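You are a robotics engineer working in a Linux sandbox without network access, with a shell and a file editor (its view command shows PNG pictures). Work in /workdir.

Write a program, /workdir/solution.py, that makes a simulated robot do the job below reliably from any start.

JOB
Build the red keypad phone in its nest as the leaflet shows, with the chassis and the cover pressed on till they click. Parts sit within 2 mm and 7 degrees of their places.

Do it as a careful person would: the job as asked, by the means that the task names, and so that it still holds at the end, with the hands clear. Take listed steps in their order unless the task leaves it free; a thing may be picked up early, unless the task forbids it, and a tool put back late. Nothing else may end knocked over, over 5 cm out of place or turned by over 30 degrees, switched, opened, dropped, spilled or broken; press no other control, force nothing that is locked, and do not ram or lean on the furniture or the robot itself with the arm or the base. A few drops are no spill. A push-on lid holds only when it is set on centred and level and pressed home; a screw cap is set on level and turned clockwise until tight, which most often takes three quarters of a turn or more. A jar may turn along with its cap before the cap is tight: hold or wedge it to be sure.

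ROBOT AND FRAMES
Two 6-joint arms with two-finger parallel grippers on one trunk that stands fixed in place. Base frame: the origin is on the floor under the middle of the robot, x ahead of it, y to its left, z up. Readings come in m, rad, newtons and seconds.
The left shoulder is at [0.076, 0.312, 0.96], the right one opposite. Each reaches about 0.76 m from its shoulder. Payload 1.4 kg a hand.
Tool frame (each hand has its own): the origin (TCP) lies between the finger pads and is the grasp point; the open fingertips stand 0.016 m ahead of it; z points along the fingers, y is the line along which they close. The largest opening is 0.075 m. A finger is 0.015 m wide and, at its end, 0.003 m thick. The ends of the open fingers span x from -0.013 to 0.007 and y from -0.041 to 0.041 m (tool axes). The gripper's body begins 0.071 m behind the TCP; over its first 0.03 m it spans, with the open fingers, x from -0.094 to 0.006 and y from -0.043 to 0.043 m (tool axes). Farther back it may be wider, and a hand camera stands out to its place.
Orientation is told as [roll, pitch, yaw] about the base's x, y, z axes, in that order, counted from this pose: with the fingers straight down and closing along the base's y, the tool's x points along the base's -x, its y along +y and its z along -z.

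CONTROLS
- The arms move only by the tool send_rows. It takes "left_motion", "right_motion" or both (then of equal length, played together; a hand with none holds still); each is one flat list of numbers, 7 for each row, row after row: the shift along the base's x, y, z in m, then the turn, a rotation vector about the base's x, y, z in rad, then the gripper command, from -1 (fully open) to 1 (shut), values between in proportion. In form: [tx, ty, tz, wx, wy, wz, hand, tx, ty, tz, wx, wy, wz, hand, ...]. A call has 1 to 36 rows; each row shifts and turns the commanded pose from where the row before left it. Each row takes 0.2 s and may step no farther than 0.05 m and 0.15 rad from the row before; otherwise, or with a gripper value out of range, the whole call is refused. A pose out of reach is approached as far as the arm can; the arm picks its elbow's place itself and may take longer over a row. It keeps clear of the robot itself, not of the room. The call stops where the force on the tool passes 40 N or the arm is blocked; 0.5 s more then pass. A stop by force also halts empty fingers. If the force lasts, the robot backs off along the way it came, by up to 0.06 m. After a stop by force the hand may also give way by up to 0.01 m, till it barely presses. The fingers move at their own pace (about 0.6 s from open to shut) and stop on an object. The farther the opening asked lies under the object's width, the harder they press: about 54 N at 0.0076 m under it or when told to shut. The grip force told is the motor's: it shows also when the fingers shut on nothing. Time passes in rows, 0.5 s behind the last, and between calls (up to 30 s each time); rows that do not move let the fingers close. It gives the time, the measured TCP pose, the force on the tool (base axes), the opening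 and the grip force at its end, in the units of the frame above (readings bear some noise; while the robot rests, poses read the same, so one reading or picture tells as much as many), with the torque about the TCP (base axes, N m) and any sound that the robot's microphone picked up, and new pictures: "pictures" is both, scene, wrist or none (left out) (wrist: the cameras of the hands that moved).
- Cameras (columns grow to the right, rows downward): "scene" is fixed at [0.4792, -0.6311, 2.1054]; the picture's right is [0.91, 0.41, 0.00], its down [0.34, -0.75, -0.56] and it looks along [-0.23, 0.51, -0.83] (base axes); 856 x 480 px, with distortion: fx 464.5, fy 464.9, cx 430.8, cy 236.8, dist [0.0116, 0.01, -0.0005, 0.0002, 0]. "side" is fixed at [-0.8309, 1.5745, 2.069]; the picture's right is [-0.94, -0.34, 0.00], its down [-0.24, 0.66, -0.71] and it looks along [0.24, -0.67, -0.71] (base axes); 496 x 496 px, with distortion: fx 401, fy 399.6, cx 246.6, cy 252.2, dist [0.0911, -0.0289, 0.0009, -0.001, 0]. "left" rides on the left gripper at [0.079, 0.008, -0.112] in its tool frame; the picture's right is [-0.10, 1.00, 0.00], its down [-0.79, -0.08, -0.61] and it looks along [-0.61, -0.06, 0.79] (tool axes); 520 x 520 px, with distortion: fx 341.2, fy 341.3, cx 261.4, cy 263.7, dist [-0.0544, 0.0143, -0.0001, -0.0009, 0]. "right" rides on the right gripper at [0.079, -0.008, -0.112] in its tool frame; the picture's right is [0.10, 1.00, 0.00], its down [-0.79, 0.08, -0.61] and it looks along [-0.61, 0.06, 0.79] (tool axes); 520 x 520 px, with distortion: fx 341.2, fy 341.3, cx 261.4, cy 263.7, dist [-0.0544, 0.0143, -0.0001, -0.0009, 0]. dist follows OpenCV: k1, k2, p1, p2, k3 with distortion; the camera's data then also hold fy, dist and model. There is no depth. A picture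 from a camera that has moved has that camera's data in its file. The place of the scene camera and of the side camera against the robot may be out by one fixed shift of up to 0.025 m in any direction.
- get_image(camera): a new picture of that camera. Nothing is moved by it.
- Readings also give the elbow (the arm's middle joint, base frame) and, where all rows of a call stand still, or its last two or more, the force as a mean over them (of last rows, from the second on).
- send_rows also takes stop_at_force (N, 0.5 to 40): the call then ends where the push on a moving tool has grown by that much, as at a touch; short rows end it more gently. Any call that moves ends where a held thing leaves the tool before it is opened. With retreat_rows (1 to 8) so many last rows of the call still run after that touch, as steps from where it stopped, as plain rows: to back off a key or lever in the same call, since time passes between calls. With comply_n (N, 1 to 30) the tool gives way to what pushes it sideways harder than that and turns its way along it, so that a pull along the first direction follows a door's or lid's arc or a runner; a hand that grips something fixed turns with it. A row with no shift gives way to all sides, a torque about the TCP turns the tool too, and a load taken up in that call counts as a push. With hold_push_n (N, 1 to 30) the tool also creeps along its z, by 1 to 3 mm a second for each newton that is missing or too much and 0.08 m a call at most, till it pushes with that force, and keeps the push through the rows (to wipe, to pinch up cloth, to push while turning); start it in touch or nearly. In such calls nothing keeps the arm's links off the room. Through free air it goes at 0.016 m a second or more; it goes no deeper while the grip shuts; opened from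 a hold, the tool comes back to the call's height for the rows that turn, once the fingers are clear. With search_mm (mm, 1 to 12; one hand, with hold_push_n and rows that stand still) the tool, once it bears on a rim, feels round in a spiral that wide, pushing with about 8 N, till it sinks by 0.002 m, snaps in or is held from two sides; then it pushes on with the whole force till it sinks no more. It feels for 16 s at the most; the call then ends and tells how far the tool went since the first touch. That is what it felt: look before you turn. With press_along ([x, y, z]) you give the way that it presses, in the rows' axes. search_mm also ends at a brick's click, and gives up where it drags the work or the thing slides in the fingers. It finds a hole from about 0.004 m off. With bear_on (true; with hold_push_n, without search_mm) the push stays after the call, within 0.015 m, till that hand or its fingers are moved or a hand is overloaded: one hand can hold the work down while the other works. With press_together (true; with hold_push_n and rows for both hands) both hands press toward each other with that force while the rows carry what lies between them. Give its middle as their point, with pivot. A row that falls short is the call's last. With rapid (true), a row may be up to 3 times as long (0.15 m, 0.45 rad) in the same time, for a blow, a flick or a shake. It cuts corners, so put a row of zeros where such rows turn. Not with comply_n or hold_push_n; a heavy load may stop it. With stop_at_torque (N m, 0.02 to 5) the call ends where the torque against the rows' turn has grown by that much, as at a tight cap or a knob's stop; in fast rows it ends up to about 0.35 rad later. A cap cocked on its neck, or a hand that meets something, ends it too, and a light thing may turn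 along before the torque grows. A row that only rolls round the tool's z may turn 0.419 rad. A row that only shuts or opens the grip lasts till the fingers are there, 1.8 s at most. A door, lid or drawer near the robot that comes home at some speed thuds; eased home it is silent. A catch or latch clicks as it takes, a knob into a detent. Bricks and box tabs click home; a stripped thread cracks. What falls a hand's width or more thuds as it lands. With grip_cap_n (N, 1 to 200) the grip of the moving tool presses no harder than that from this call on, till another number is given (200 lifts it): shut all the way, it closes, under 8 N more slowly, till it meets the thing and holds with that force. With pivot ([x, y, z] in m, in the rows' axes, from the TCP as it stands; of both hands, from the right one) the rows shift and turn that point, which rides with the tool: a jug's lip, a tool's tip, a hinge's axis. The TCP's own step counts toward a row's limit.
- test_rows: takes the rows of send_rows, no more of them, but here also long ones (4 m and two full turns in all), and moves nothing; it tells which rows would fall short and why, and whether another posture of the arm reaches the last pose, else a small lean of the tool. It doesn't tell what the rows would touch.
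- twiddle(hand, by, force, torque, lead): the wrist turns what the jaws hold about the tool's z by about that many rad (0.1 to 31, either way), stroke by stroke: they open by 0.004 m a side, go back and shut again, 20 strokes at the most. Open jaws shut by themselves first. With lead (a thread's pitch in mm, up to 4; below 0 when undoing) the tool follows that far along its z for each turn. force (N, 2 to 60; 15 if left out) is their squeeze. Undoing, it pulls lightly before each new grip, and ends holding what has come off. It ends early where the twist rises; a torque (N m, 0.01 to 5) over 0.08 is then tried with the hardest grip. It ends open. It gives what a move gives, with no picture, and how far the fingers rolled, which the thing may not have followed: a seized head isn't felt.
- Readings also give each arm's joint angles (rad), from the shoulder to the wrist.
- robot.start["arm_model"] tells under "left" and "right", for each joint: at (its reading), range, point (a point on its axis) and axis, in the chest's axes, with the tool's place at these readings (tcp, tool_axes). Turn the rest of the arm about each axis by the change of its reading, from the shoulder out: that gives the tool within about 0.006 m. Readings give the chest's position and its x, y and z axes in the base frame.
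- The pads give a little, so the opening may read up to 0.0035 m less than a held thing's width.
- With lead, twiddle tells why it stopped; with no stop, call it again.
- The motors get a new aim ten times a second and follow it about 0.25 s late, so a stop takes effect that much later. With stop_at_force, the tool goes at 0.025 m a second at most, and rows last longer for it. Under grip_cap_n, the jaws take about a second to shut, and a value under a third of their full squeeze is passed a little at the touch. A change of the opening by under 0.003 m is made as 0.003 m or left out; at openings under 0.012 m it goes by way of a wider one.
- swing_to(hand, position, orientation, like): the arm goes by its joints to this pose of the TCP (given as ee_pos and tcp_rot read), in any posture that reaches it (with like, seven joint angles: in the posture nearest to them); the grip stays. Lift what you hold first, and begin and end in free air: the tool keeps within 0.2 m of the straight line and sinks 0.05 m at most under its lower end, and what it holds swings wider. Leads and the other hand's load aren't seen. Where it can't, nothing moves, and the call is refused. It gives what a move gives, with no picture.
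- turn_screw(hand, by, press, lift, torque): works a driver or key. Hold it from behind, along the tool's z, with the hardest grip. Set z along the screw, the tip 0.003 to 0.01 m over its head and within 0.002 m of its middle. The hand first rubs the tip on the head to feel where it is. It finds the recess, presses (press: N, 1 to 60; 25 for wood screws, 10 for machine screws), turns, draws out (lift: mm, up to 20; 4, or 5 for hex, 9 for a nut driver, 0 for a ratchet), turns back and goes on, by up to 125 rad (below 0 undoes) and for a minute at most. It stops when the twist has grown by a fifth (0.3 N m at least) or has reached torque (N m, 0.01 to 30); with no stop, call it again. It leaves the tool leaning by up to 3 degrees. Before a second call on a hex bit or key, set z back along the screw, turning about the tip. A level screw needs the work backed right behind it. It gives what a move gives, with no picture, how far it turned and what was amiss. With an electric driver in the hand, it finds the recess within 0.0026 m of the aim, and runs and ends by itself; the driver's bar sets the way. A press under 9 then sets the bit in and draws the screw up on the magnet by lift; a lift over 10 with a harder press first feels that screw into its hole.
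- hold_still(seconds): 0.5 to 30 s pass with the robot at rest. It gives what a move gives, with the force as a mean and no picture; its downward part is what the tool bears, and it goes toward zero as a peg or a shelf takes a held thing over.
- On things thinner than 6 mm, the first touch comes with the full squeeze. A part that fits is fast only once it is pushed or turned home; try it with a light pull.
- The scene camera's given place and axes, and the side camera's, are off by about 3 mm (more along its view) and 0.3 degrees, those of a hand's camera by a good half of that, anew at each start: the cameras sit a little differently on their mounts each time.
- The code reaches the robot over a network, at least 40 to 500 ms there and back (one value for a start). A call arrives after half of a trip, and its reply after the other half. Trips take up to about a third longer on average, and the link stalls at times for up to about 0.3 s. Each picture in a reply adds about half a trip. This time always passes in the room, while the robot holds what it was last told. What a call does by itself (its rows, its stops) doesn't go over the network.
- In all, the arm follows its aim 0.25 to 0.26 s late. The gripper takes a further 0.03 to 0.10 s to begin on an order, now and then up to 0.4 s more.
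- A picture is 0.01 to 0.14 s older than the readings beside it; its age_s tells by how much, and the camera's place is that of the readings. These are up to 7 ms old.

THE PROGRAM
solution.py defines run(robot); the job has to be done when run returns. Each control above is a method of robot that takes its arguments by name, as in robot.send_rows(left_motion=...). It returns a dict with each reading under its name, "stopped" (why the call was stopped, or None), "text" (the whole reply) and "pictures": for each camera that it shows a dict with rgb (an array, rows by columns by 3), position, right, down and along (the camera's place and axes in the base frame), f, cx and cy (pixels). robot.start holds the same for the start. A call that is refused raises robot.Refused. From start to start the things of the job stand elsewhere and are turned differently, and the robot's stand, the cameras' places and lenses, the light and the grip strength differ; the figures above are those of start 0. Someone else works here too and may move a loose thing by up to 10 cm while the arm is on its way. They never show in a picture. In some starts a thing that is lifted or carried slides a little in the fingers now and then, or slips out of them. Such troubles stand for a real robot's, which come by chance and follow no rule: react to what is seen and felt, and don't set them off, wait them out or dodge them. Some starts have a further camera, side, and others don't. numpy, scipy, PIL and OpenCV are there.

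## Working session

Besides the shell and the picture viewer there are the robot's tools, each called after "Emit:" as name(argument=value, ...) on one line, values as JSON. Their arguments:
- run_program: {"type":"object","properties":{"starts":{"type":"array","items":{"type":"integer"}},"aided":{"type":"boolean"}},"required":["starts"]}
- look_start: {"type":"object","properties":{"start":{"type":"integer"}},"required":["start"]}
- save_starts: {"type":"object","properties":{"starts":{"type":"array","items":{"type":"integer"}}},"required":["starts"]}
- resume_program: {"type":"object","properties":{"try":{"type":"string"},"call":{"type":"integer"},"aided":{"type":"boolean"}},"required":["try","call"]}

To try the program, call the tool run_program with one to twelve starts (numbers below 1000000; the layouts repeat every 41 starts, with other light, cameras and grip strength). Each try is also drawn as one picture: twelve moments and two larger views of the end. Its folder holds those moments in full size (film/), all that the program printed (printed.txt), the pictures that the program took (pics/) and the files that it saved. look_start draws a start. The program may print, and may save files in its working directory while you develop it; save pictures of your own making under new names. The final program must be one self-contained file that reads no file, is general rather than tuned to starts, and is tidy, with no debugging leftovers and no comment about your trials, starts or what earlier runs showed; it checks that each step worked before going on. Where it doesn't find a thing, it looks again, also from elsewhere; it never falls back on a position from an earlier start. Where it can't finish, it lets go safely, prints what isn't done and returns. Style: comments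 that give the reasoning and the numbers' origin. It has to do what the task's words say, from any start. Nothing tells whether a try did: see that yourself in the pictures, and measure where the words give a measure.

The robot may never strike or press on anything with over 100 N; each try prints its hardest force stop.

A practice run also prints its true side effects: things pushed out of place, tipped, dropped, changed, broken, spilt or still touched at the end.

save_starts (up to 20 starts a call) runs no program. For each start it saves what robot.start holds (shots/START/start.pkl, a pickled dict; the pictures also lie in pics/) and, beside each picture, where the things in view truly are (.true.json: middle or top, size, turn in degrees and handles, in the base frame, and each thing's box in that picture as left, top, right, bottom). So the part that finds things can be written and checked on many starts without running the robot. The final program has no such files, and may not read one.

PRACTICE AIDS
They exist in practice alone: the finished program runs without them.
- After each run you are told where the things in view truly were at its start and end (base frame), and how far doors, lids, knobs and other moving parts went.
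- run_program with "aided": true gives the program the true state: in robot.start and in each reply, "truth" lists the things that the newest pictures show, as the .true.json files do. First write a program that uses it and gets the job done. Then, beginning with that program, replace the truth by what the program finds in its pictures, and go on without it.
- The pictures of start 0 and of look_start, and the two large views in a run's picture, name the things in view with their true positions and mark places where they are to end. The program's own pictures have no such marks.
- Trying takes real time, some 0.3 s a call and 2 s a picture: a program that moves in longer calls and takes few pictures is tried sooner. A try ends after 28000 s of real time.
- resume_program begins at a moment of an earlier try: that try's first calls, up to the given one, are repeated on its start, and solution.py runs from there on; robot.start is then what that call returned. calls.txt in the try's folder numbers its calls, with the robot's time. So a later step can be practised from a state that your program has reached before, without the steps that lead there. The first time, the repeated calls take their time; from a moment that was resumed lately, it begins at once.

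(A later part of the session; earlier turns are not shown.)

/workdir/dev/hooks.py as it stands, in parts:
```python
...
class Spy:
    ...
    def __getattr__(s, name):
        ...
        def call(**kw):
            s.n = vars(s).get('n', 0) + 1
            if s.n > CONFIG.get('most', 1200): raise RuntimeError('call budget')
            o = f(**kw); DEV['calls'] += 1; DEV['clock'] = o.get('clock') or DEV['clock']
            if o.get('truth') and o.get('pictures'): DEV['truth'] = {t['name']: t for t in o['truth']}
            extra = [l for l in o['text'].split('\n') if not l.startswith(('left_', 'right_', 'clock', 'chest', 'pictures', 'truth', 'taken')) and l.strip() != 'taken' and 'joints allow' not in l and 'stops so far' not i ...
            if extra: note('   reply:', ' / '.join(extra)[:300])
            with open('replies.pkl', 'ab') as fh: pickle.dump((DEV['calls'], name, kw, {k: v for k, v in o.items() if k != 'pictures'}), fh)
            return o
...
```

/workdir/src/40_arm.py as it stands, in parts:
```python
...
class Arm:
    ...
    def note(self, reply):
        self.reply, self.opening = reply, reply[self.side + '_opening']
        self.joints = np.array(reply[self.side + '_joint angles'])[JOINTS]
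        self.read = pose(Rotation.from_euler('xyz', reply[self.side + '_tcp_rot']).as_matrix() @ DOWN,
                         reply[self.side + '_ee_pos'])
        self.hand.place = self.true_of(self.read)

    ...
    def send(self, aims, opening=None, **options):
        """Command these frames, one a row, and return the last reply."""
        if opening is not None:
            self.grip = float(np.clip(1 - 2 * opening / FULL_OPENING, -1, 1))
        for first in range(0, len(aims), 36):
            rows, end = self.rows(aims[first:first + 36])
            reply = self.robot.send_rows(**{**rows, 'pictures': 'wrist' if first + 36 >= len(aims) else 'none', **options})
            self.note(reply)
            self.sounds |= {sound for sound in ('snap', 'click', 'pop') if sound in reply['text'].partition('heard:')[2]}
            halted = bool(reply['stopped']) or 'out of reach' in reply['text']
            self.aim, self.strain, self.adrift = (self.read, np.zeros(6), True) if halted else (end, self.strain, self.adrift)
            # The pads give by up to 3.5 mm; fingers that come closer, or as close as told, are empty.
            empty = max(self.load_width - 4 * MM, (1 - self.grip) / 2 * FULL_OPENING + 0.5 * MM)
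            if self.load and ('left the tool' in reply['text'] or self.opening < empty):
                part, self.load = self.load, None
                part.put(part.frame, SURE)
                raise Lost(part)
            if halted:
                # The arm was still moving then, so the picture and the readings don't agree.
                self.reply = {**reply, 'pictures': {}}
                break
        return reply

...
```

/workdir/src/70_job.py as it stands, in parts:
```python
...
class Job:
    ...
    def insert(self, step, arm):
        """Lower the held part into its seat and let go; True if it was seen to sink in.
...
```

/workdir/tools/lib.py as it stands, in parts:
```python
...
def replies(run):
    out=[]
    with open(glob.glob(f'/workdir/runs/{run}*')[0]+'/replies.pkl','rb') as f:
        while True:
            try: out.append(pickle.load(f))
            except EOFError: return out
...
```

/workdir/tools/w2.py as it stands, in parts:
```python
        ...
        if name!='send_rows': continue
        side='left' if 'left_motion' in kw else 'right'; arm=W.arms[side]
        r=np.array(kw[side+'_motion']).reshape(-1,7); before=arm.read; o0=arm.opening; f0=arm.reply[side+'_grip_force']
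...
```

```bash
cd /workdir && cat tools/lg.sh; W=190 tools/lg.sh 048_start140 1 2 | head -150
```

```text
#!/bin/bash
# lg.sh RUN [from-step [to-step]]: compact log
f=$(ls -d /workdir/runs/$1*|head -1)/log.txt
sed -n "/=== step ${2:-0} /,/=== step ${3:-99} /p" $f | sed -E 's/ +/ /g; s/\[ /[/g; s/^\[([0-9]+)\|([0-9]+)\|[0-9]+\]/\1|\2/; s/-0\.0\b/0/g; s/([ [(])0\.0\b/\10/g; s/([ [(-])0\./\1./g' | cut -c1-${W:-170}
63|17 === step 1 microphone
64|17 grip left 90 15 direct
65|18 pick [-1.0 -2.5 30.8] (1 77) .94
66|19 pick [2.0 1.7 1.3] (1 82) .93
75|20 pick [-.7 1.1 .8] (.28 26) .70
75|20 TROUBLE the microphone is not where it was T[557 222 10 y-79 t0]
78|21 make out microphone .16 [557.5 222.7 750.0] 100.70 1.00 .92
78|21 make out microphone .16 [555.5 225.3 748.3] -166.97 .23 .36
78|21 make out microphone .16 [557.5 222.7 750.0] -79.58 1.00 .92
78|21 make out microphone .16 [555.3 225.2 748.3] 13.76 .20 .37
78|22 weak look microphone None
81|22 grip left 180 0 staged
82|23 pick [-.6 -1.1 30.0] (1 87) .91
83|24 pick [.3 -.3 5.3] (1 92) .90
95|25 pick [.6 .4 .7] (.93 86) .89
96|26 held [-.9 .6 -3.6 .4 -.1 -1.4] slant 0 (.53 3) opening -12.90 .00 T[557 224 9 y-79 t10]
97|27 pick [5.5 -3.0 4.0] (.37 25) .89
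105|28 pick [-.4 -.2 .4] (.51 42) .87
106|29 held [.5 -.8 -1.3 0 0 -.2] slant 0 (.94 13) opening -12.70 .10 T[555 229 3 y-80 t90]
107|30 pick [-.4 -1.3 2.2] (.5 39) .87
116|31 pick [1.0 .1 -.4] (.28 31) .84
116|31 TROUBLE the microphone is not where it was T[555 229 3 y-80 t90]
119|33 weak look microphone None
121|35 weak look microphone None
123|37 weak look microphone None
125|39 weak look microphone None
127|41 weak look microphone None
129|43 weak look microphone None
131|44 make out microphone .12 [554.7 230.9 743.0] -86.88 .55 .80
131|44 make out microphone .12 [553.6 226.0 747.7] 6.81 .34 .56
131|44 make out microphone .12 [554.5 231.1 743.0] 97.86 .52 .78
131|44 make out microphone .12 [557.2 226.6 747.7] -171.97 .39 .58
131|45 weak look microphone None
134|45 grip left 180 -5 staged
135|46 pick [-2.2 -1.8 29.5] (.5 45) .85
136|47 pick [1.6 2.1 4.4] (.41 40) .86
144|48 pick [1.0 -.6 -1.1] (.43 43) .88
145|49 held [-2.0 .8 .7 -2.4 -.4 1.2] slant 0 (.19 16) opening -.70 15.40 T[556 230 3 y-93 t89]
147|50 stage [-3.6 .7 .2 .1 .2 -.2] T[357 5 23 y148 t88]
151|51 staged [-.2 -.6 0 0 0 -1.3] (.35 38) T[360 7 0 y-151 t90]
153|51 grip right 180 0 direct
154|52 pick [-6.6 -8.1 25.2] (.33 36) .60
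155|53 pick [2.3 .2 3.3] (.36 39) .66
168|54 pick [.1 .2 -.4] (.32 36) .67
169|55 held [0 -.4 .4 0 .1 -.2] slant 0 (.22 20) opening -.70 15.10 T[360 8 0 y-133 t90]
170|56 over [-7.4 1.6 23.8 .3 1.4 .6] slid [1.5 0 0 -.1 1.1 -.1] (.37 28) T[435 -37 33 y-149 t90]
180|57 hover [1.7 2.1 4.3 .1 1.1 0] slid [1.9 0 0 0 2.3 0] (.22 13) T[435 -45 14 y102 t91]
187|58 hover [-1.5 -.3 5.2 .1 1.4 0] slid [1.5 0 0 .1 3.6 .1] (.46 26) T[433 -42 15 y92 t92]
190|59 hover [.2 .8 5.2 .3 -.1 0] slid [1.4 0 0 .1 3.0 .2] (.38 22) T[434 -44 15 y92 t93]
195|60 down [1.1 .3 .8 -.1 -1.1 -.1] slid [1.9 0 0 0 2.2 0] (.32 24) T[434 -45 10 y88 t93]
200|62 rest [-.9 -.1 0 .1 -1.3 -.5] lift .09 [2.7 1.9 2.2 1.8 1.8] .90 T[434 -44 9 y-90 t90]
200|62 TROUBLE the microphone is not where it was T[434 -44 9 y-90 t90]
203|63 make out microphone .24 [435.7 -39.9 747.9] -88.89 .68 .91
203|63 make out microphone .24 [437.1 -41.4 749.7] -2.46 .50 .81
203|63 make out microphone .24 [435.8 -39.9 747.9] 91.64 .62 .90
203|63 make out microphone .24 [437.5 -40.0 747.9] 175.14 .54 .77
203|63 make out microphone .14 [437.5 -35.7 748.9] -179.94 .29 .69
203|63 make out microphone .14 [436.3 -35.8 747.9] -87.93 .51 .72
203|63 make out microphone .14 [437.3 -35.6 748.9] 3.01 .24 .68
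203|63 make out microphone .14 [435.6 -35.8 747.9] 92.37 .52 .72
203|63 make out microphone .12 [430.6 -35.6 748.9] 179.11 .19 .62
203|63 make out microphone .12 [432.7 -35.9 747.9] -89.48 .34 .68
203|63 make out microphone .12 [432.3 -37.8 747.9] .29 .24 .74
203|63 make out microphone .12 [432.7 -35.8 747.9] 89.90 .46 .68
203|64 weak look microphone None
206|66 rest [.7 1.2 .9 -.2 -16.8 -1.6] lift 2.23 [1.6 3.0 1.7 1.7 2.1] .91 T[434 -44 9 y-90 t90]
206|66 TROUBLE the microphone is not where it was T[434 -44 9 y-90 t90]
209|67 make out microphone .23 [435.8 -40.1 747.9] -97.88 .64 .88
209|67 make out microphone .23 [436.7 -42.4 749.9] -9.78 .49 .82
209|67 make out microphone .23 [435.7 -40.3 747.9] 82.05 .52 .87
209|67 make out microphone .23 [436.6 -42.2 749.9] 171.31 .42 .82
209|67 make out microphone .14 [431.1 -37.8 747.9] 177.86 .24 .69
209|67 make out microphone .14 [432.7 -35.8 747.9] -89.98 .44 .65
209|67 make out microphone .14 [431.0 -37.8 747.9] -2.08 .29 .69
209|67 make out microphone .14 [432.8 -35.8 747.9] 89.80 .48 .65
209|67 make out microphone .13 [437.9 -35.5 748.9] -178.17 .35 .65
209|67 make out microphone .13 [436.2 -35.8 747.9] -88.54 .48 .69
209|67 make out microphone .13 [438.1 -37.7 747.9] 1.43 .34 .72
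209|67 make out microphone .13 [436.1 -35.8 747.9] 91.23 .56 .69
209|68 weak look microphone None
212|70 rest [-1.1 -.5 1.1 .3 14.9 2.0] lift 2.23 [2.4 1.9 2.4 1.8 1.9] .89 T[434 -44 9 y-90 t90]
212|70 TROUBLE the microphone is not where it was T[434 -44 9 y-90 t90]
215|71 make out microphone .22 [435.9 -40.3 747.9] 80.90 .60 .88
215|71 make out microphone .22 [436.9 -41.7 749.9] 166.06 .48 .82
215|71 make out microphone .22 [435.9 -40.3 747.9] -99.24 .64 .88
215|71 make out microphone .22 [437.3 -41.4 749.9] -12.35 .50 .81
215|71 make out microphone .14 [437.9 -35.7 748.9] 179.04 .31 .68
215|71 make out microphone .14 [436.2 -35.8 747.9] -90.11 .50 .71
215|71 make out microphone .14 [438.0 -35.7 748.9] -.95 .27 .67
215|71 make out microphone .14 [436.2 -35.8 747.9] 90.15 .51 .70
215|71 make out microphone .11 [430.7 -35.6 748.9] 179.15 .17 .63
215|71 make out microphone .11 [432.9 -35.8 747.9] -90.74 .42 .67
215|71 make out microphone .11 [431.0 -37.7 747.9] -1.90 .26 .71
215|71 make out microphone .11 [432.8 -35.8 747.9] 89.78 .47 .67
215|72 weak look microphone None
218|74 rest [.2 -.9 .9 -.2 -14.2 .5] lift 2.02 [2.0 2.6 2.6 2.1 2.2] .89 T[434 -44 9 y-90 t90]
218|74 TROUBLE the microphone is not where it was T[434 -44 9 y-90 t90]
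221|75 make out microphone .25 [436.4 -39.5 747.9] -88.13 .68 .91
221|75 make out microphone .25 [437.7 -39.6 747.9] -5.82 .48 .78
221|75 make out microphone .25 [436.4 -39.4 747.9] 93.00 .73 .91
221|75 make out microphone .25 [437.7 -39.6 747.9] 174.50 .51 .78
221|75 make out microphone .13 [438.1 -35.8 748.9] -179.73 .34 .67
221|75 make out microphone .13 [436.4 -35.8 747.9] -88.93 .48 .72
221|75 make out microphone .13 [438.4 -37.7 747.9] .30 .36 .74
221|75 make out microphone .13 [436.2 -35.8 747.9] 91.13 .48 .72
221|75 make out microphone .13 [430.9 -37.8 747.9] 179.74 .24 .72
221|75 make out microphone .13 [433.7 -35.8 747.9] -89.76 .44 .71
221|75 make out microphone .13 [432.4 -37.8 747.9] .72 .27 .75
221|75 make out microphone .13 [433.0 -35.8 747.9] 90.39 .46 .69
221|76 weak look microphone None
224|78 rest [-.6 -.6 .9 .7 15.3 1.8] lift 2.16 [2.5 2.1 2.8 1.3 1.7] .86 T[434 -44 9 y-90 t90]
224|78 TROUBLE the microphone is not where it was T[434 -44 9 y-90 t90]
227|79 make out microphone .23 [436.3 -39.8 747.9] -89.95 .68 .90
227|79 make out microphone .23 [436.9 -41.7 749.8] -7.65 .37 .82
227|79 make out microphone .23 [436.4 -39.7 747.9] 90.03 .70 .90
227|79 make out microphone .23 [437.6 -39.7 747.9] 175.40 .52 .77
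227|79 make out microphone .14 [434.3 -37.9 747.9] -178.67 .20 .75
227|79 make out microphone .14 [433.7 -35.9 747.9] -90.17 .42 .69
227|79 make out microphone .14 [432.2 -37.8 747.9] -.93 .27 .74
227|79 make out microphone .14 [433.6 -35.8 747.9] 90.89 .45 .69
227|79 make out microphone .13 [438.2 -35.7 748.9] 179.46 .32 .67
227|79 make out microphone .13 [436.4 -35.8 747.9] -88.07 .51 .69
227|79 make out microphone .13 [438.4 -37.7 747.9] 1.01 .34 .73
227|79 make out microphone .13 [436.3 -35.8 747.9] 92.16 .54 .69
227|80 weak look microphone None
230|82 rest [.5 1.1 1.0 -.3 -15.7 -2.5] lift 2.21 [2.3 2.8 2.0 2.3 1.9] .90 T[434 -44 9 y-90 t90]
230|82 TROUBLE the microphone is not where it was T[434 -44 9 y-90 t90]
233|83 make out microphone .24 [436.0 -39.9 747.9] -89.68 .67 .89
233|83 make out microphone .24 [437.2 -41.4 749.7] -3.82 .38 .80
233|83 make out microphone .24 [436.1 -39.9 747.9] 90.44 .67 .89
233|83 make out microphone .24 [437.6 -39.9 747.9] 175.27 .52 .76
233|83 make out microphone .14 [438.2 -35.6 748.9] -178.61 .33 .66
233|83 make out microphone .14 [436.4 -35.8 747.9] -89.41 .47 .71
233|83 make out microphone .14 [438.3 -37.7 747.9] 1.64 .39 .73
233|83 make out microphone .14 [436.3 -35.8 747.9] 90.61 .52 .70
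233|83 make out microphone .13 [431.0 -37.7 747.9] 178.28 .25 .70
233|83 make out microphone .13 [435.7 -35.8 747.9] -89.30 .45 .71
233|83 make out microphone .13 [432.3 -37.8 747.9] -1.60 .26 .73
233|83 make out microphone .13 [433.0 -35.8 747.9] 88.86 .47 .66
233|84 weak look microphone None
236|86 rest [.1 -.9 .9 -.2 -13.4 -.1] lift 1.98 [2.5 2.7 2.5 2.4 2.0] .89 T[434 -44 9 y-90 t90]
```

```bash
cd /workdir && cat tools/looks.py | head -60; PYTHONPATH=tools python tools/looks.py 048_start140 19 20 21 24 25 26 -c 260 -s 1
```

```text
import lib; from lib import *
# usage: looks.py run n1 n2 ... [-c halfsize] [-s scale] [-r] raw
a=sys.argv[1:]; run=glob.glob(f'/workdir/runs/{a[0]}*')[0]; half=130; sc=2; raw='-r' in a; cols=3
if '-c' in a: i=a.index('-c'); half=int(a[i+1]); del a[i:i+2]
if '-s' in a: i=a.index('-s'); sc=int(a[i+1]); del a[i:i+2]
if '-n' in a: i=a.index('-n'); cols=int(a[i+1]); del a[i:i+2]
ims=[]
for n in [x for x in a[1:] if x!='-r']:
    L=pickle.load(open(f'{run}/looks/{int(n):03d}.pkl','rb')); rgb=cv2.imdecode(L['pic']['rgb'],1)
    im=cv2.resize(rgb[...,::-1],None,fx=sc,fy=sc,interpolation=cv2.INTER_CUBIC).copy(); e=L['edges']
    if e and not raw:
        for p,b,w,t in zip(e['u'],e['r'],e['w'],e['t']):
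            c=(0,255,0) if abs(b)<1 and w>.25*t else ((255,0,255) if w>.25*t else (255,255,0))
            cv2.circle(im,tuple((((p+.5)*sc-.5)*8).astype(int)),4+sc*2,c,-1,cv2.LINE_AA,3)
    if half<260:
        cx,cy=260,max(half,235); im=im[(cy-half)*sc:(cy+half)*sc,(cx-half)*sc:(cx+half)*sc]
    im=np.ascontiguousarray(im[::-1,::-1]); cv2.putText(im,n,(5,20),0,.7,(0,255,255),2); ims.append(im)
sheet('p.png',ims,min(cols,len(ims)))Traceback (most recent call last):
  File "/workdir/tools/looks.py", line 1, in <module>
    import lib; from lib import *
    ^^^^^^^^^^
  File "/workdir/tools/lib.py", line 2, in <module>
    for f in sorted(glob.glob('/workdir/src/[1-8]*.py')): exec(compile(open(f).read(),f,'exec'))
                                                          ~~~~^^^^^^^^^^^^^^^^^^^^^^^^^^^^^^^^^^
  File "/workdir/src/10_geom.py", line 5, in <module>
    import cv2
ModuleNotFoundError: No module named 'cv2'
```

View /workdir/view/p.png

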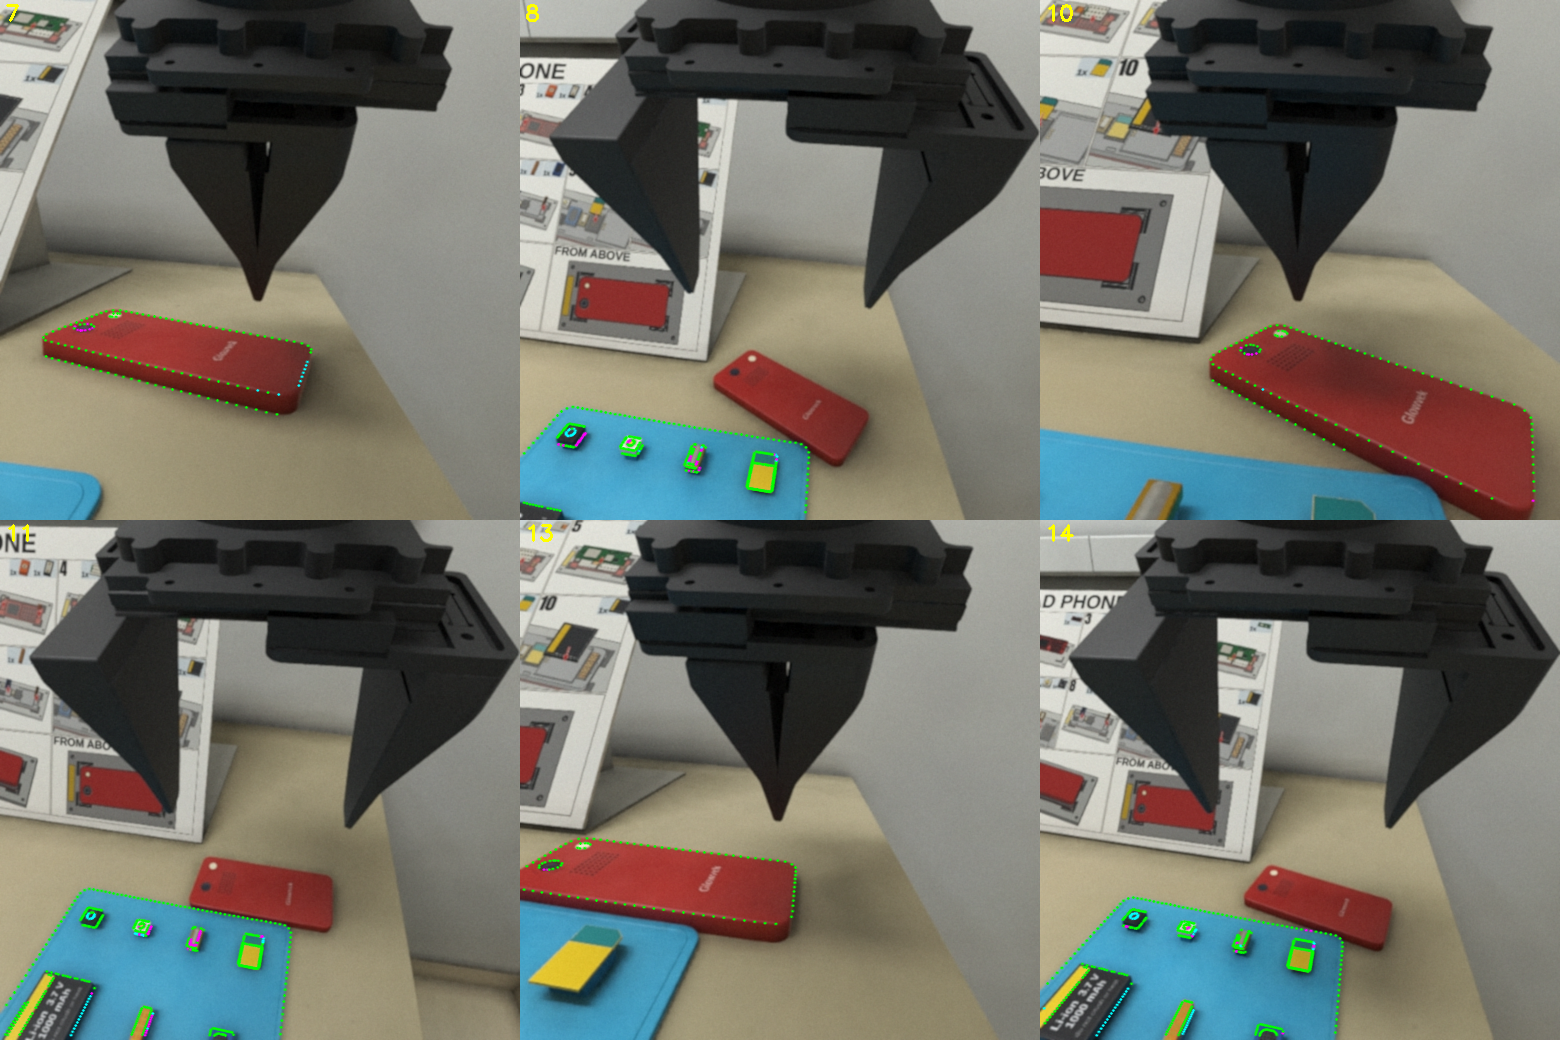

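```bash
cd /workdir && echo $PYTHONPATH; python tools/looks.py 048_start140 19 20 21 24 25 26 -c 260 -s 1
```

```text
(no output)
```

View /workdir/view/p.png

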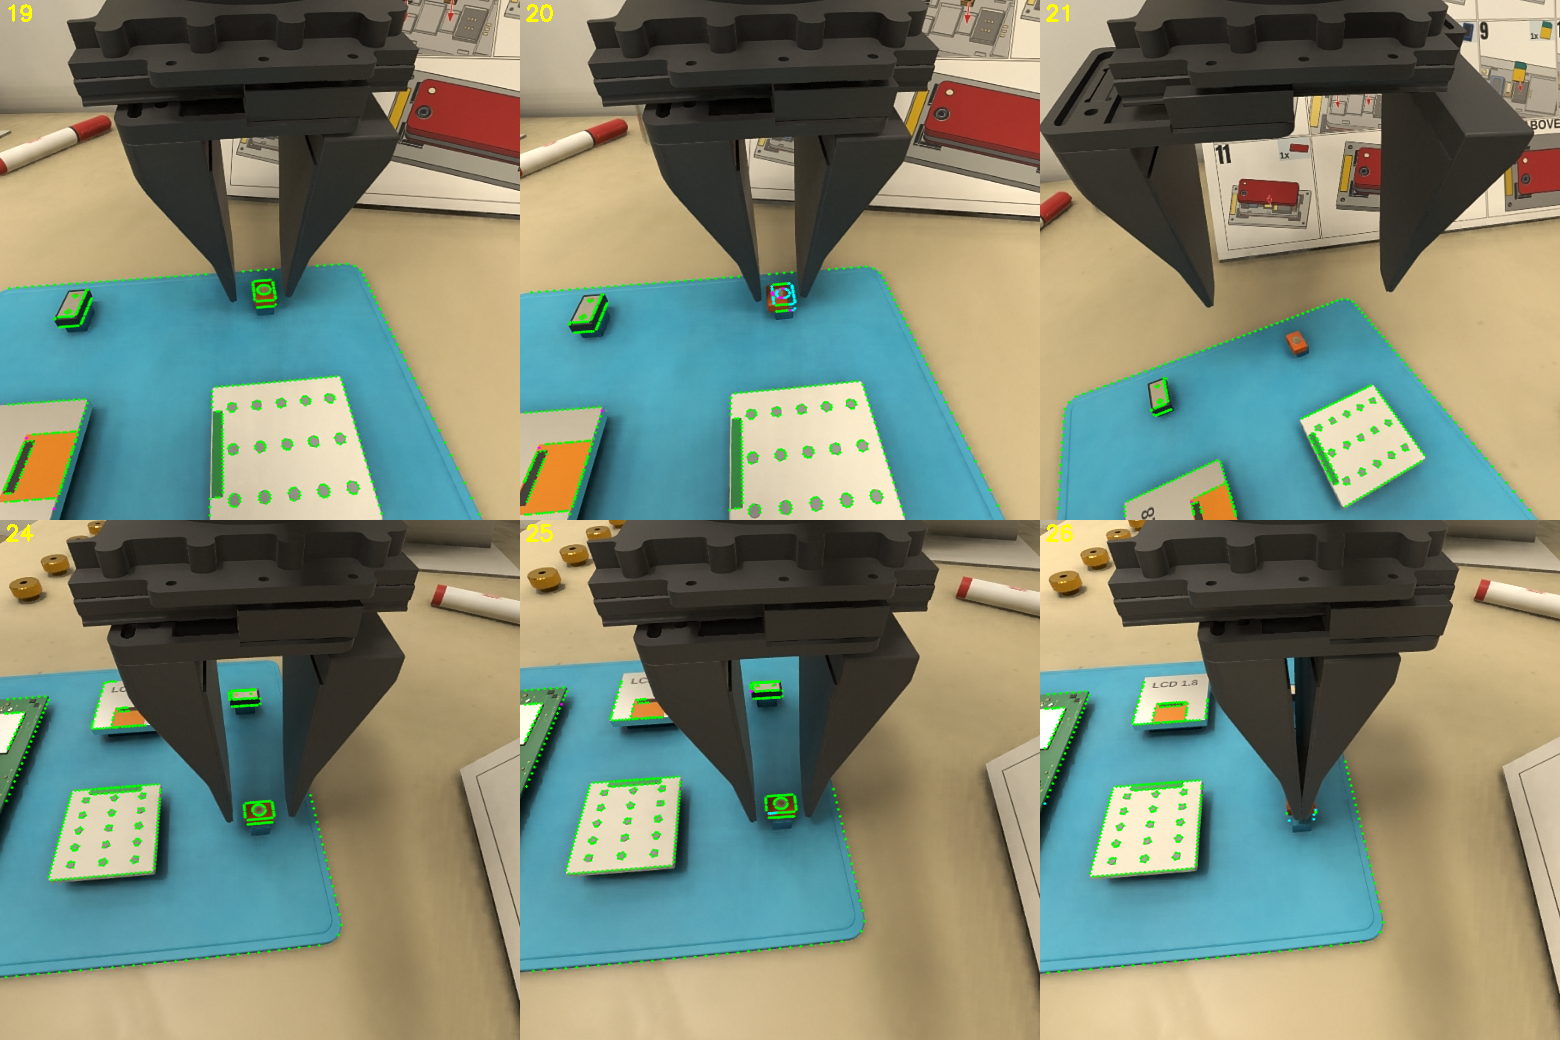

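```bash
cd /workdir && cat tools/lib.py | head -40; cat > /tmp/a.py <<'E'
import sys; sys.path.insert(0,'/workdir/tools')
from lib import *
run=sys.argv[1]; a,b=int(sys.argv[2]),int(sys.argv[3])
for n,name,kw,o in replies(run):
    if a<=n<=b and name=='send_rows':
        s='left' if 'left_motion' in kw else 'right'
        r=np.array(kw[s+'_motion']).reshape(-1,7)
        print(n,s[0],len(r),'cmd',np.round(r[:,:3].sum(0)*1e3,1),'op',round((1-r[-1,6])/2*75,1),'pos',np.round(np.array(o[s+'_ee_pos'])*1e3,1),'rot',np.round(np.degrees(o[s+'_tcp_rot']),1),'open',round(o[s+'_opening']*1e3,1),'F',np.round(o[s+'_force'],0), o['stopped'] or '')
E
cp /tmp/a.py tools/calls.py; python tools/calls.py 048_start140 65 97
```

```text
import pickle,sys,glob,json,time; sys.path.insert(0,'/workdir/tools')
for f in sorted(glob.glob('/workdir/src/[1-8]*.py')): exec(compile(open(f).read(),f,'exec'))
np.set_printoptions(precision=2,suppress=True,linewidth=200)
def note(*a): pass
def record(*a): pass
def truths(s):
    T={}
    for f in glob.glob(f'/workdir/shots/{s%41}/pics/*.true.json'):
        for t in json.load(open(f))['things']: T[t['name']]=t
    return T
def draw(v,e,sc=2,crop=None):
    im=cv2.resize(v.rgb[...,::-1],None,fx=sc,fy=sc,interpolation=cv2.INTER_CUBIC)
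    if e is not None:
        u=v.pixels(e.in_camera()); r=e.misses()
        for a,b,w,t in zip(u,r,e.weight,e.trust):
            c=(0,255,0) if abs(b)<1 and w>.25*t else ((255,0,255) if w>.25*t else (255,255,0))
            cv2.circle(im,tuple((((a+.5)*sc-.5)*8).astype(int)),4+sc*2,c,-1,cv2.LINE_AA,3)
    if crop: im=im[crop[1]*sc:crop[3]*sc,crop[0]*sc:crop[2]*sc]
    return np.ascontiguousarray(im[::-1,::-1])
def sheet(name,ims,n):
    ims=list(ims)
    while len(ims)%n: ims.append(ims[0]*0)
    cv2.imwrite('/workdir/view/'+name,np.vstack([np.hstack(ims[i:i+n]) for i in range(0,len(ims),n)]))
def replies(run):
    out=[]
    with open(glob.glob(f'/workdir/runs/{run}*')[0]+'/replies.pkl','rb') as f:
        while True:
            try: out.append(pickle.load(f))
            except EOFError: return out
class Fake:
    def __init__(s,st): s.start=st
def fresh(run): return World(Fake(pickle.load(open(glob.glob(f'/workdir/runs/{run}*')[0]+'/start.pkl','rb'))))
_h={}; exec(open('/workdir/dev/hooks.py').read().replace('np.set_printoptions','#'),{**globals()},_h); load_state=_h['load_state']
def look_at(run,n,W=None):
    W=W or fresh(run); L=pickle.load(open(glob.glob(f'/workdir/runs/{run}*')[0]+f'/looks/{n:03d}.pkl','rb')); load_state(W,L['state'])
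    arm=W.arms[L['side']]; pic=dict(L['pic']); pic['rgb']=cv2.imdecode(pic['rgb'],1)
    v=View(pic,arm.camera,L['opening']); v.cast=arm.cast; v.read=L['read']
    return W,arm,v,L
def truth(part): return ''
65 l 23 cmd [102.9 218.6   6.5] op 21.0 pos [558.9 216.3 798.9] rot [  0.7 -14.2  11.5] open 20.8 F [-1.  0. -1.] 
66 l 8 cmd [ -2.4   4.5 -26. ] op 21.0 pos [555.1 220.3 769.6] rot [  1.  -13.8  13. ] open 20.8 F [ 2. -0. -1.] 
67 l 1 cmd [ 2.1 -4.1 -0.5] op 21.0 pos [557.2 217.7 768.3] rot [  0.8 -14.5  12.2] open 20.8 F [-2.  0.  1.] 
68 l 1 cmd [0.1 0.5 0. ] op 21.0 pos [557.2 218.1 768.2] rot [  0.8 -14.4  12.2] open 20.8 F [-0.  1. -0.] 
69 l 1 cmd [0.1 0.4 0.1] op 14.0 pos [557.  219.4 767.5] rot [  1.  -14.3  12.3] open 13.9 F [-5.  1.  1.] 
70 l 1 cmd [ 0.2 -0.2  0.3] op 17.2 pos [556.8 219.2 767.7] rot [  1.1 -14.3  12. ] open 16.8 F [-1. -1.  0.] 
71 l 1 cmd [ 0.2 -0.1  0.3] op 14.0 pos [556.6 218.9 768. ] rot [  1.1 -14.3  12. ] open 13.9 F [-1.  0.  0.] 
72 l 1 cmd [0.3 0.  0.1] op 17.2 pos [558.8 218.6 770.8] rot [  1.  -14.6  12.1] open 16.8 F [ 8. -1. -1.] 
73 l 1 cmd [-0.6  0.2 -1. ] op 14.0 pos [555.2 219.  765.2] rot [  1.1 -14.2  12. ] open 13.9 F [ 1. -2.  0.] 
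74 l 1 cmd [0.9 0.  1.3] op 17.2 pos [557.4 219.1 768.7] rot [  0.8 -14.3  12.4] open 16.8 F [-8.  2.  2.] 
75 l 1 cmd [0. 0. 0.] op 17.2 pos [557.6 219.2 769.1] rot [  0.8 -14.3  12.4] open 16.8 F [-2. -0. -0.] 
76 l 6 cmd [ 2.5 -0.4 27.2] op 17.2 pos [559.4 218.9 791. ] rot [  0.7 -14.5  12.4] open 16.8 F [-1.  1. -0.] 
78 l 7 cmd [-27.7   3.9  39.7] op 75.0 pos [532.3 222.6 832.4] rot [  0.5 -13.6  -7.6] open 75.0 F [ 3.  0. -0.] 
80 l 13 cmd [-261.5  176.5  113.1] op 75.0 pos [273.1 399.2 949.2] rot [0.4 1.  1.4] open 75.0 F [ 1.  0. -1.] 
82 l 28 cmd [ 286.5 -178.9 -156.9] op 24.9 pos [558.  220.6 795.9] rot [ -0.3  -1.1 101.6] open 23.9 F [ 0.  1. -0.] 
83 l 8 cmd [ -1.6  -1.1 -24.9] op 24.9 pos [558.  219.8 771.4] rot [  0.3  -1.  101.6] open 23.9 F [ 4. -0.  0.] 
84 l 2 cmd [ 0.2  2.1 -5.1] op 24.9 pos [556.9 220.6 765.3] rot [  0.5  -0.6 102.2] open 23.9 F [0. 0. 1.] 
85 l 1 cmd [ 0.3 -0.2  0.3] op 17.9 pos [557.1 220.3 764.4] rot [  0.6  -0.6 102.1] open 18.1 F [-2.  0.  0.] 
86 l 1 cmd [ 0.2 -0.1  0.7] op 21.1 pos [557.3 220.3 763.1] rot [  0.5  -0.6 102.3] open 21.0 F [ 1. -0.  1.] 
87 l 1 cmd [ 0.2 -0.1  1.2] op 17.9 pos [557.2 220.3 763.5] rot [  0.6  -0.4 102.2] open 18.1 F [ 0.  1. -0.] 
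88 l 1 cmd [ 0.2 -0.1  1. ] op 21.1 pos [557.5 220.  764.4] rot [  0.6  -0.4 102.2] open 21.0 F [-0.  0. -0.] 
89 l 1 cmd [0.1 0.  0.7] op 17.9 pos [557.3 219.8 764.1] rot [  0.5  -0.5 102.2] open 18.1 F [ 2.  0. -0.] 
90 l 1 cmd [0.2 0.1 0.8] op 21.1 pos [556.8 220.1 764.8] rot [  0.7  -0.5 102.2] open 21.0 F [-1. -0. -1.] 
91 l 1 cmd [0.4 0.  0.5] op 17.9 pos [556.7 219.6 763.9] rot [  0.4  -0.5 102. ] open 18.1 F [ 1. -0. -0.] 
92 l 1 cmd [0.4 0.2 0.9] op 21.1 pos [556.7 219.9 764.1] rot [  0.3  -0.5 102. ] open 21.0 F [ 0.  0. -1.] 
93 l 1 cmd [0.4 0.1 0.8] op 17.9 pos [556.7 220.1 765.9] rot [  0.4  -0.4 102. ] open 18.1 F [-0. -0.  0.] 
94 l 1 cmd [0.4 0.  0.1] op 21.1 pos [556.9 220.3 766.4] rot [  0.4  -0.4 102. ] open 21.0 F [-8.  1.  0.] 
95 l 1 cmd [0. 0. 0.] op 21.1 pos [557.5 220.4 767. ] rot [  0.3  -0.3 102. ] open 21.0 F [-1. -1. -0.] 
96 l 6 cmd [0. 0. 0.] op 0.0 pos [557.4 219.9 770. ] rot [  0.4  -0.3 101.9] open 0.0 F [-1.  0. -1.] 
97 l 3 cmd [0. 0. 0.] op 17.9 pos [559.7 219.5 770.1] rot [ -0.2  -0.1 101.9] open 18.1 F [ 0. -0.  0.] 
```

```bash
cd /workdir && for d in runs/048_*; do echo "## $d"; W=150 tools/lg.sh $(basename $d) | awk '/=== step/{s=$4" "$5; g=0;h=0;dn=0;r=0} /TROUBLE/{print s": "$0} / grip /{g++; if(g>2)print s": grip#"g} / held /{h++; if(h>2) print s": held#"h} / ramp /{print s": "$0} / swing /{print s": swing"} /reply/{if($0!~/heard/)print s": "$0}' | head -24 | cut -c1-150; done
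```

```text
## runs/048_start129
0 face: 10|6 reply: head pan, tilt: [-.129, 1.171]
0 face: 11|7 reply: head pan, tilt: [-.129, 1.171]
0 face: 12|8 reply: head pan, tilt: [-.129, 1.171]
0 face: 13|8 reply: head pan, tilt: [-.129, 1.171]
0 face: 14|8 reply: head pan, tilt: [-.129, 1.171]
0 face: 15|8 reply: head pan, tilt: [-.129, 1.171]
0 face: 16|8 reply: head pan, tilt: [-.129, 1.171]
0 face: 17|8 reply: head pan, tilt: [-.129, 1.171]
0 face: 18|8 reply: head pan, tilt: [-.129, 1.171]
0 face: 19|8 reply: head pan, tilt: [-.129, 1.171]
0 face: 20|9 reply: head pan, tilt: [-.129, 1.171]
0 face: 21|10 reply: head pan, tilt: [-.129, 1.171]
0 face: 22|11 reply: head pan, tilt: [-.129, 1.171]
0 face: 23|11 reply: head pan, tilt: [-.129, 1.171]
0 face: 24|11 reply: head pan, tilt: [-.129, 1.171]
0 face: 25|11 reply: head pan, tilt: [-.129, 1.171]
0 face: 26|12 reply: head pan, tilt: [-.129, 1.171]
0 face: 27|12 reply: head pan, tilt: [-.129, 1.171]
0 face: 28|12 reply: head pan, tilt: [-.129, 1.171]
0 face: 29|12 reply: head pan, tilt: [-.129, 1.171]
0 face: 30|12 reply: head pan, tilt: [-.129, 1.171]
0 face: 31|12 reply: head pan, tilt: [-.129, 1.171]
0 face: 32|12 reply: head pan, tilt: [-.129, 1.171]
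0 face: 33|12 reply: head pan, tilt: [-.129, 1.171]
## runs/048_start132
12 test: held#3
12 test: 791|167 ramp [0 -1] right [-.4 .8 .1] T[433 -38 22 y-90 t0]
14 battery: 901|190 ramp [-1 0] left [-1.1 0 .4] T[434 -40 20 y-90 t0]
## runs/048_start133
4 display: held#3
4 display: 207|51 reply: stopped in row 9 (left hand): the held thing left the tool; the commanded pose is now the measured one
4 display: 207|51 TROUBLE the display is not where it was T[520 235 3 y-98 t13]
4 display: held#4
4 display: grip#3
4 display: held#5
6 chassis: 532|102 reply: stopped in row 3 (left hand): the arm was blocked (hand on something outside); the commanded pose is now the measured one
7 vibration: held#3
11 loudspeaker: held#3
12 test: 923|193 ramp [-1 0] left [.3 -.6 .4] T[488 62 22 y-90 t4]
12 test: 952|197 ramp [1 0] right [-.4 .9 .4] T[487 62 22 y-91 t4]
12 test: 980|201 ramp [-1 0] left [.1 .1 0] T[487 62 22 y-91 t4]
12 test: 1006|205 ramp [1 0] right [-.4 -.1 .3] T[487 63 22 y-90 t4]
12 test: 1026|209 ramp [-1 0] left [-.4 -.6 -.2] T[487 63 22 y-89 t4]
12 test: 1048|213 ramp [-1 0] left [.7 -.8 .2] T[487 62 22 y-89 t4]
## runs/048_start134
6 chassis: 495|86 ramp [-1 0] left [-.4 -.5 .1] T[386 15 11 y-90 t3]
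6 chassis: 518|90 ramp [-1 0] left [.3 -.3 -.2] T[386 15 11 y-90 t3]
6 chassis: 643|106 reply: stopped in row 3 (left hand): the arm was blocked (hand on something outside); the commanded pose is now the measured one
6 chassis: held#3
6 chassis: grip#3
6 chassis: held#4
12 test: 1123|196 ramp [-1 0] left [-.9 -.8 .6] T[384 14 22 y-89 t6]
## runs/048_start135
6 chassis: 234|68 reply: left hand out of reach, approached as far as the arm can: row 2 (row 2: the arm would meet the robot's body; short by .003 m 
6 chassis: 235|68 reply: left hand out of reach, approached as far as the arm can: row 1 (row 1: the arm would meet the robot's body; short by .006 m 
6 chassis: 236|68 reply: left hand out of reach, approached as far as the arm can: row 1 (row 1: the arm would meet the robot's body; short by .006 m 
6 chassis: 237|68 reply: left hand out of reach, approached as far as the arm can: row 1 (row 1: the arm would meet the robot's body; short by .005 m 
6 chassis: 238|68 reply: left hand out of reach, approached as far as the arm can: row 1 (row 1: the arm would meet the robot's body; short by .006 m 
6 chassis: 239|68 reply: left hand out of reach, approached as far as the arm can: row 1 (row 1: the arm would meet the robot's body; short by .007 m 
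6 chassis: 240|68 reply: left hand out of reach, approached as far as the arm can: row 1 (row 1: the arm would meet the robot's body; short by .006 m 
6 chassis: 241|68 reply: left hand out of reach, approached as far as the arm can: row 1 (row 1: the arm would meet the robot's body; short by .007 m 
6 chassis: 242|68 reply: left hand out of reach, approached as far as the arm can: row 1 (row 1: the arm would meet the robot's body; short by .006 m 
6 chassis: 243|68 reply: left hand out of reach, approached as far as the arm can: row 1 (row 1: the arm would meet the robot's body; short by .007 m 
6 chassis: 244|68 reply: left hand out of reach, approached as far as the arm can: row 1 (row 1: the arm would meet the robot's body; short by .006 m 
6 chassis: 245|68 reply: left hand out of reach, approached as far as the arm can: row 1 (row 1: the arm would meet the robot's body; short by .007 m 
6 chassis: 246|68 reply: left hand out of reach, approached as far as the arm can: row 1 (row 1: the arm would meet the robot's body; short by .003 m 
6 chassis: 335|71 TROUBLE the fingers get no hold on the chassis T[250 19 0 y0 t0]
6 chassis: grip#3
6 chassis: 399|82 reply: stopped in row 3 (left hand): the arm was blocked (hand on something outside); the commanded pose is now the measured one
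6 chassis: 428|84 reply: stopped in row 3 (left hand): the arm was blocked (hand on something outside); the commanded pose is now the measured one
## runs/048_start137
14 battery: 621|141 TROUBLE the battery cover is not where it was T[298 -210 3 y-81 t0]
## runs/048_start138
13 small: 602|148 ramp [1 0] right [-.4 .8 -.5] T[383 -21 19 y-91 t4]
## runs/048_start140
1 microphone: 75|20 TROUBLE the microphone is not where it was T[557 222 10 y-79 t0]
1 microphone: 116|31 TROUBLE the microphone is not where it was T[555 229 3 y-80 t90]
1 microphone: grip#3
1 microphone: held#3
1 microphone: grip#4
1 microphone: held#4
1 microphone: 200|62 TROUBLE the microphone is not where it was T[434 -44 9 y-90 t90]
1 microphone: 206|66 TROUBLE the microphone is not where it was T[434 -44 9 y-90 t90]
1 microphone: 212|70 TROUBLE the microphone is not where it was T[434 -44 9 y-90 t90]
1 microphone: 218|74 TROUBLE the microphone is not where it was T[434 -44 9 y-90 t90]
1 microphone: 224|78 TROUBLE the microphone is not where it was T[434 -44 9 y-90 t90]
1 microphone: 230|82 TROUBLE the microphone is not where it was T[434 -44 9 y-90 t90]
## runs/048_start141
0 face: 11|7 TROUBLE the face shell is not where it was T[272 215 10 y-73 t0]
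14 battery: 776|166 reply: stopped in row 3 (left hand): the arm was blocked (hand on something outside); the commanded pose is now the measured one
14 battery: held#3
14 battery: 810|173 reply: left hand out of reach, approached as far as the arm can: row 14 (row 14: the arm would meet the robot's body; short by .00
14 battery: 812|174 reply: left hand out of reach, approached as far as the arm can: row 1 (row 1: the arm would meet the robot's body; short by .006 
14 battery: held#4
## runs/048_start142
2 earpiece: 147|42 ramp [-1 0] left [-.2 -.3 -.3] T[434 14 9 y-89 t15]
6 chassis: 394|91 reply: stopped in row 3 (right hand): the arm was blocked (hand on something outside); the commanded pose is now the measured one
8 torch: 511|115 ramp [1 0] right [.8 .6 -.6] T[450 9 19 y-92 t14]
## runs/048_start144
3 keypad: 165|39 TROUBLE the nest is not where it was T[431 28 12 y-90 t2]
7 vibration: 410|97 ramp [-1 0] left [-.6 .9 -.6] T[434 80 19 y-90 t19]
8 torch: held#3
11 loudspeaker: held#3
14 battery: 862|194 reply: stopped in row 3 (right hand): the arm was blocked (hand on something outside); the commanded pose is now the measured one
## runs/048_start145
0 face: 20|7 reply: right hand out of reach, approached as far as the arm can: row 6 (row 6: the arm would meet the robot's body; short by .003 m and 
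0 face: 22|8 reply: right hand out of reach, approached as far as the arm can: row 1 (row 1: the arm would meet the robot's body; short by .007 m and 
0 face: 23|8 reply: right hand out of reach, approached as far as the arm can: row 1 (row 1: the arm would meet the robot's body; short by .007 m and 
0 face: 24|8 reply: right hand out of reach, approached as far as the arm can: row 1 (row 1: the arm would meet the robot's body; short by .007 m and 
0 face: 25|8 reply: right hand out of reach, approached as far as the arm can: row 1 (row 1: the arm would meet the robot's body; short by .007 m and 
0 face: 26|8 reply: right hand out of reach, approached as far as the arm can: row 1 (row 1: the arm would meet the robot's body; short by .007 m and 
0 face: 27|8 reply: right hand out of reach, approached as far as the arm can: row 1 (row 1: the arm would meet the robot's body; short by .007 m and 
0 face: 28|8 reply: right hand out of reach, approached as far as the arm can: row 1 (row 1: the arm would meet the robot's body; short by .007 m and 
0 face: 29|8 reply: right hand out of reach, approached as far as the arm can: row 1 (row 1: the arm would meet the robot's body; short by .007 m and 
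0 face: 30|8 reply: right hand out of reach, approached as far as the arm can: row 1 (row 1: the arm would meet the robot's body; short by .007 m and 
0 face: 31|8 reply: right hand out of reach, approached as far as the arm can: row 1 (row 1: the arm would meet the robot's body; short by .007 m and 
0 face: 32|8 reply: right hand out of reach, approached as far as the arm can: row 1 (row 1: the arm would meet the robot's body; short by .007 m and 
0 face: 33|8 reply: right hand out of reach, approached as far as the arm can: row 1 (row 1: the arm would meet the robot's body; short by .007 m and 
0 face: 34|8 reply: right hand out of reach, approached as far as the arm can: row 1 (row 1: the arm would meet the robot's body; short by .004 m and 
0 face: 63|9 TROUBLE the face shell is not where it was T[231 203 7 y-95 t11]
0 face: grip#3
6 chassis: swing
6 chassis: swing
6 chassis: 895|76 TROUBLE the chassis is not where it was T[208 -113 0 y76 t0]
6 chassis: swing
6 chassis: 1038|79 TROUBLE the chassis is not where it was T[208 -113 0 y76 t0]
6 chassis: swing
6 chassis: 1181|82 TROUBLE the chassis is not where it was T[208 -113 0 y76 t0]
6 chassis: swing
```

```bash
cd /workdir && sed -i "s/and 'would fall short' not in l/and 'would fall short' not in l and 'head pan' not in l/" dev/hooks.py; W=170 tools/lg.sh 048_start135 6 7 | grep -v 'out of reach' | head -90
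```

```text
198|61 === step 6 chassis
212|61 grip right 0 0 staged
213|62 pick [1.3 -.4 25.6] (.81 331) .98
214|63 pick [.4 .7 8.1] (.82 367) .98
222|64 pick [.6 -.3 -.8] (.81 378) .98
223|65 held [.6 .1 .8 -.1 -.2 -.2] slant 0 (.8 353) opening -.40 24.80 T[226 -278 3 y-42 t0]
225|66 stage [.1 -1.0 .5 -.3 -.1 .5] T[256 14 19 y0 t1]
231|66 grip left 0 5 direct
232|67 pick [.5 1.6 28.2] (.83 355) .94
233|68 pick [-.7 -1.5 10.3] (.8 352) .95
275|69 pick [.4 -.3 5.6] (.79 347) .95
305|70 pick [-.2 .3 4.9] (.81 364) .93
335|71 pick [.3 -.4 7.0] (.79 347) .94
335|71 TROUBLE the fingers get no hold on the chassis T[250 19 0 y0 t0]
337|71 grip left 0 0 direct
338|72 pick [0 -2.3 36.1] (.79 314) .92
339|73 pick [0 1.7 8.4] (.82 383) .96
347|74 pick [-.6 -.2 -.7] (.76 378) .96
348|75 held [.4 -.1 .1 .1 -.3 0] slant 0 (.81 378) opening -.40 24.00 T[250 20 0 y0 t0]
349|76 over [1.7 -1.2 21.0 .2 .7 -.1] slid [-.1 0 0 -.1 .3 0] (.79 311) T[383 -41 34 y-90 t1]
358|77 hover [-2.3 1.5 5.5 -.2 -.2 .1] slid [-.1 0 0 -.2 .2 0] (.79 318) T[386 -37 19 y-90 t1]
371|78 hover [0 -1.2 5.0 -.1 0 -.2] slid [-.1 0 0 -.1 .2 0] (.81 315) T[383 -39 18 y-90 t1]
379|79 down [.3 -.5 .7 -.2 .2 -.1] slid [-.1 0 0 -.1 .3 0] (.81 321) T[384 -40 13 y-90 t1]
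384|81 rest [-.1 -.3 .8 -.8 1.1 -.2] lift 1.87 [8.5 6.9 7.0 7.0 7.1] .96 T[384 -39 12 y-90 t2]
390|82 touch [-.4 -1.9 -1.8]
391|82 push 6.80 16.00
392|82 push 11.70 32.00
393|82 push 17.60 48.00
394|82 push 21.60 64.00
395|82 push 26.60 80.00
396|82 push 30.20 92.60
397|82 push 32.20 99.80
398|82 push 33.40 104.00
399|82 reply: stopped in row 3 (left hand): the arm was blocked (hand on something outside); the commanded pose is now the measured one
399|82 push inf -7.76
406|83 touch [-.6 1.4 -2.4]
407|83 push 9.20 16.00
408|83 push 13.20 32.00
409|83 push 18.70 48.00
410|83 push 24.20 64.00
411|83 push 28.20 80.00
412|83 push 31.80 90.20
413|83 push 33.10 95.00
414|83 push 34.20 99.00
420|84 touch [.6 .5 -3.8]
421|84 push 7.60 16.00
422|84 push 10.40 32.00
423|84 push 14.40 48.00
424|84 push 18.20 64.00
425|84 push 22.90 80.00
426|84 push 27.10 96.00
427|84 push 30.10 107.90
428|84 reply: stopped in row 3 (left hand): the arm was blocked (hand on something outside); the commanded pose is now the measured one
428|84 push inf -2.13
430|84 pressed set() T[384 -39 12 y-90 t2]
431|85 weak look nest (.41 232)
431|85 pick [-4.1 -.1 10.3] (.29 112) .94
```

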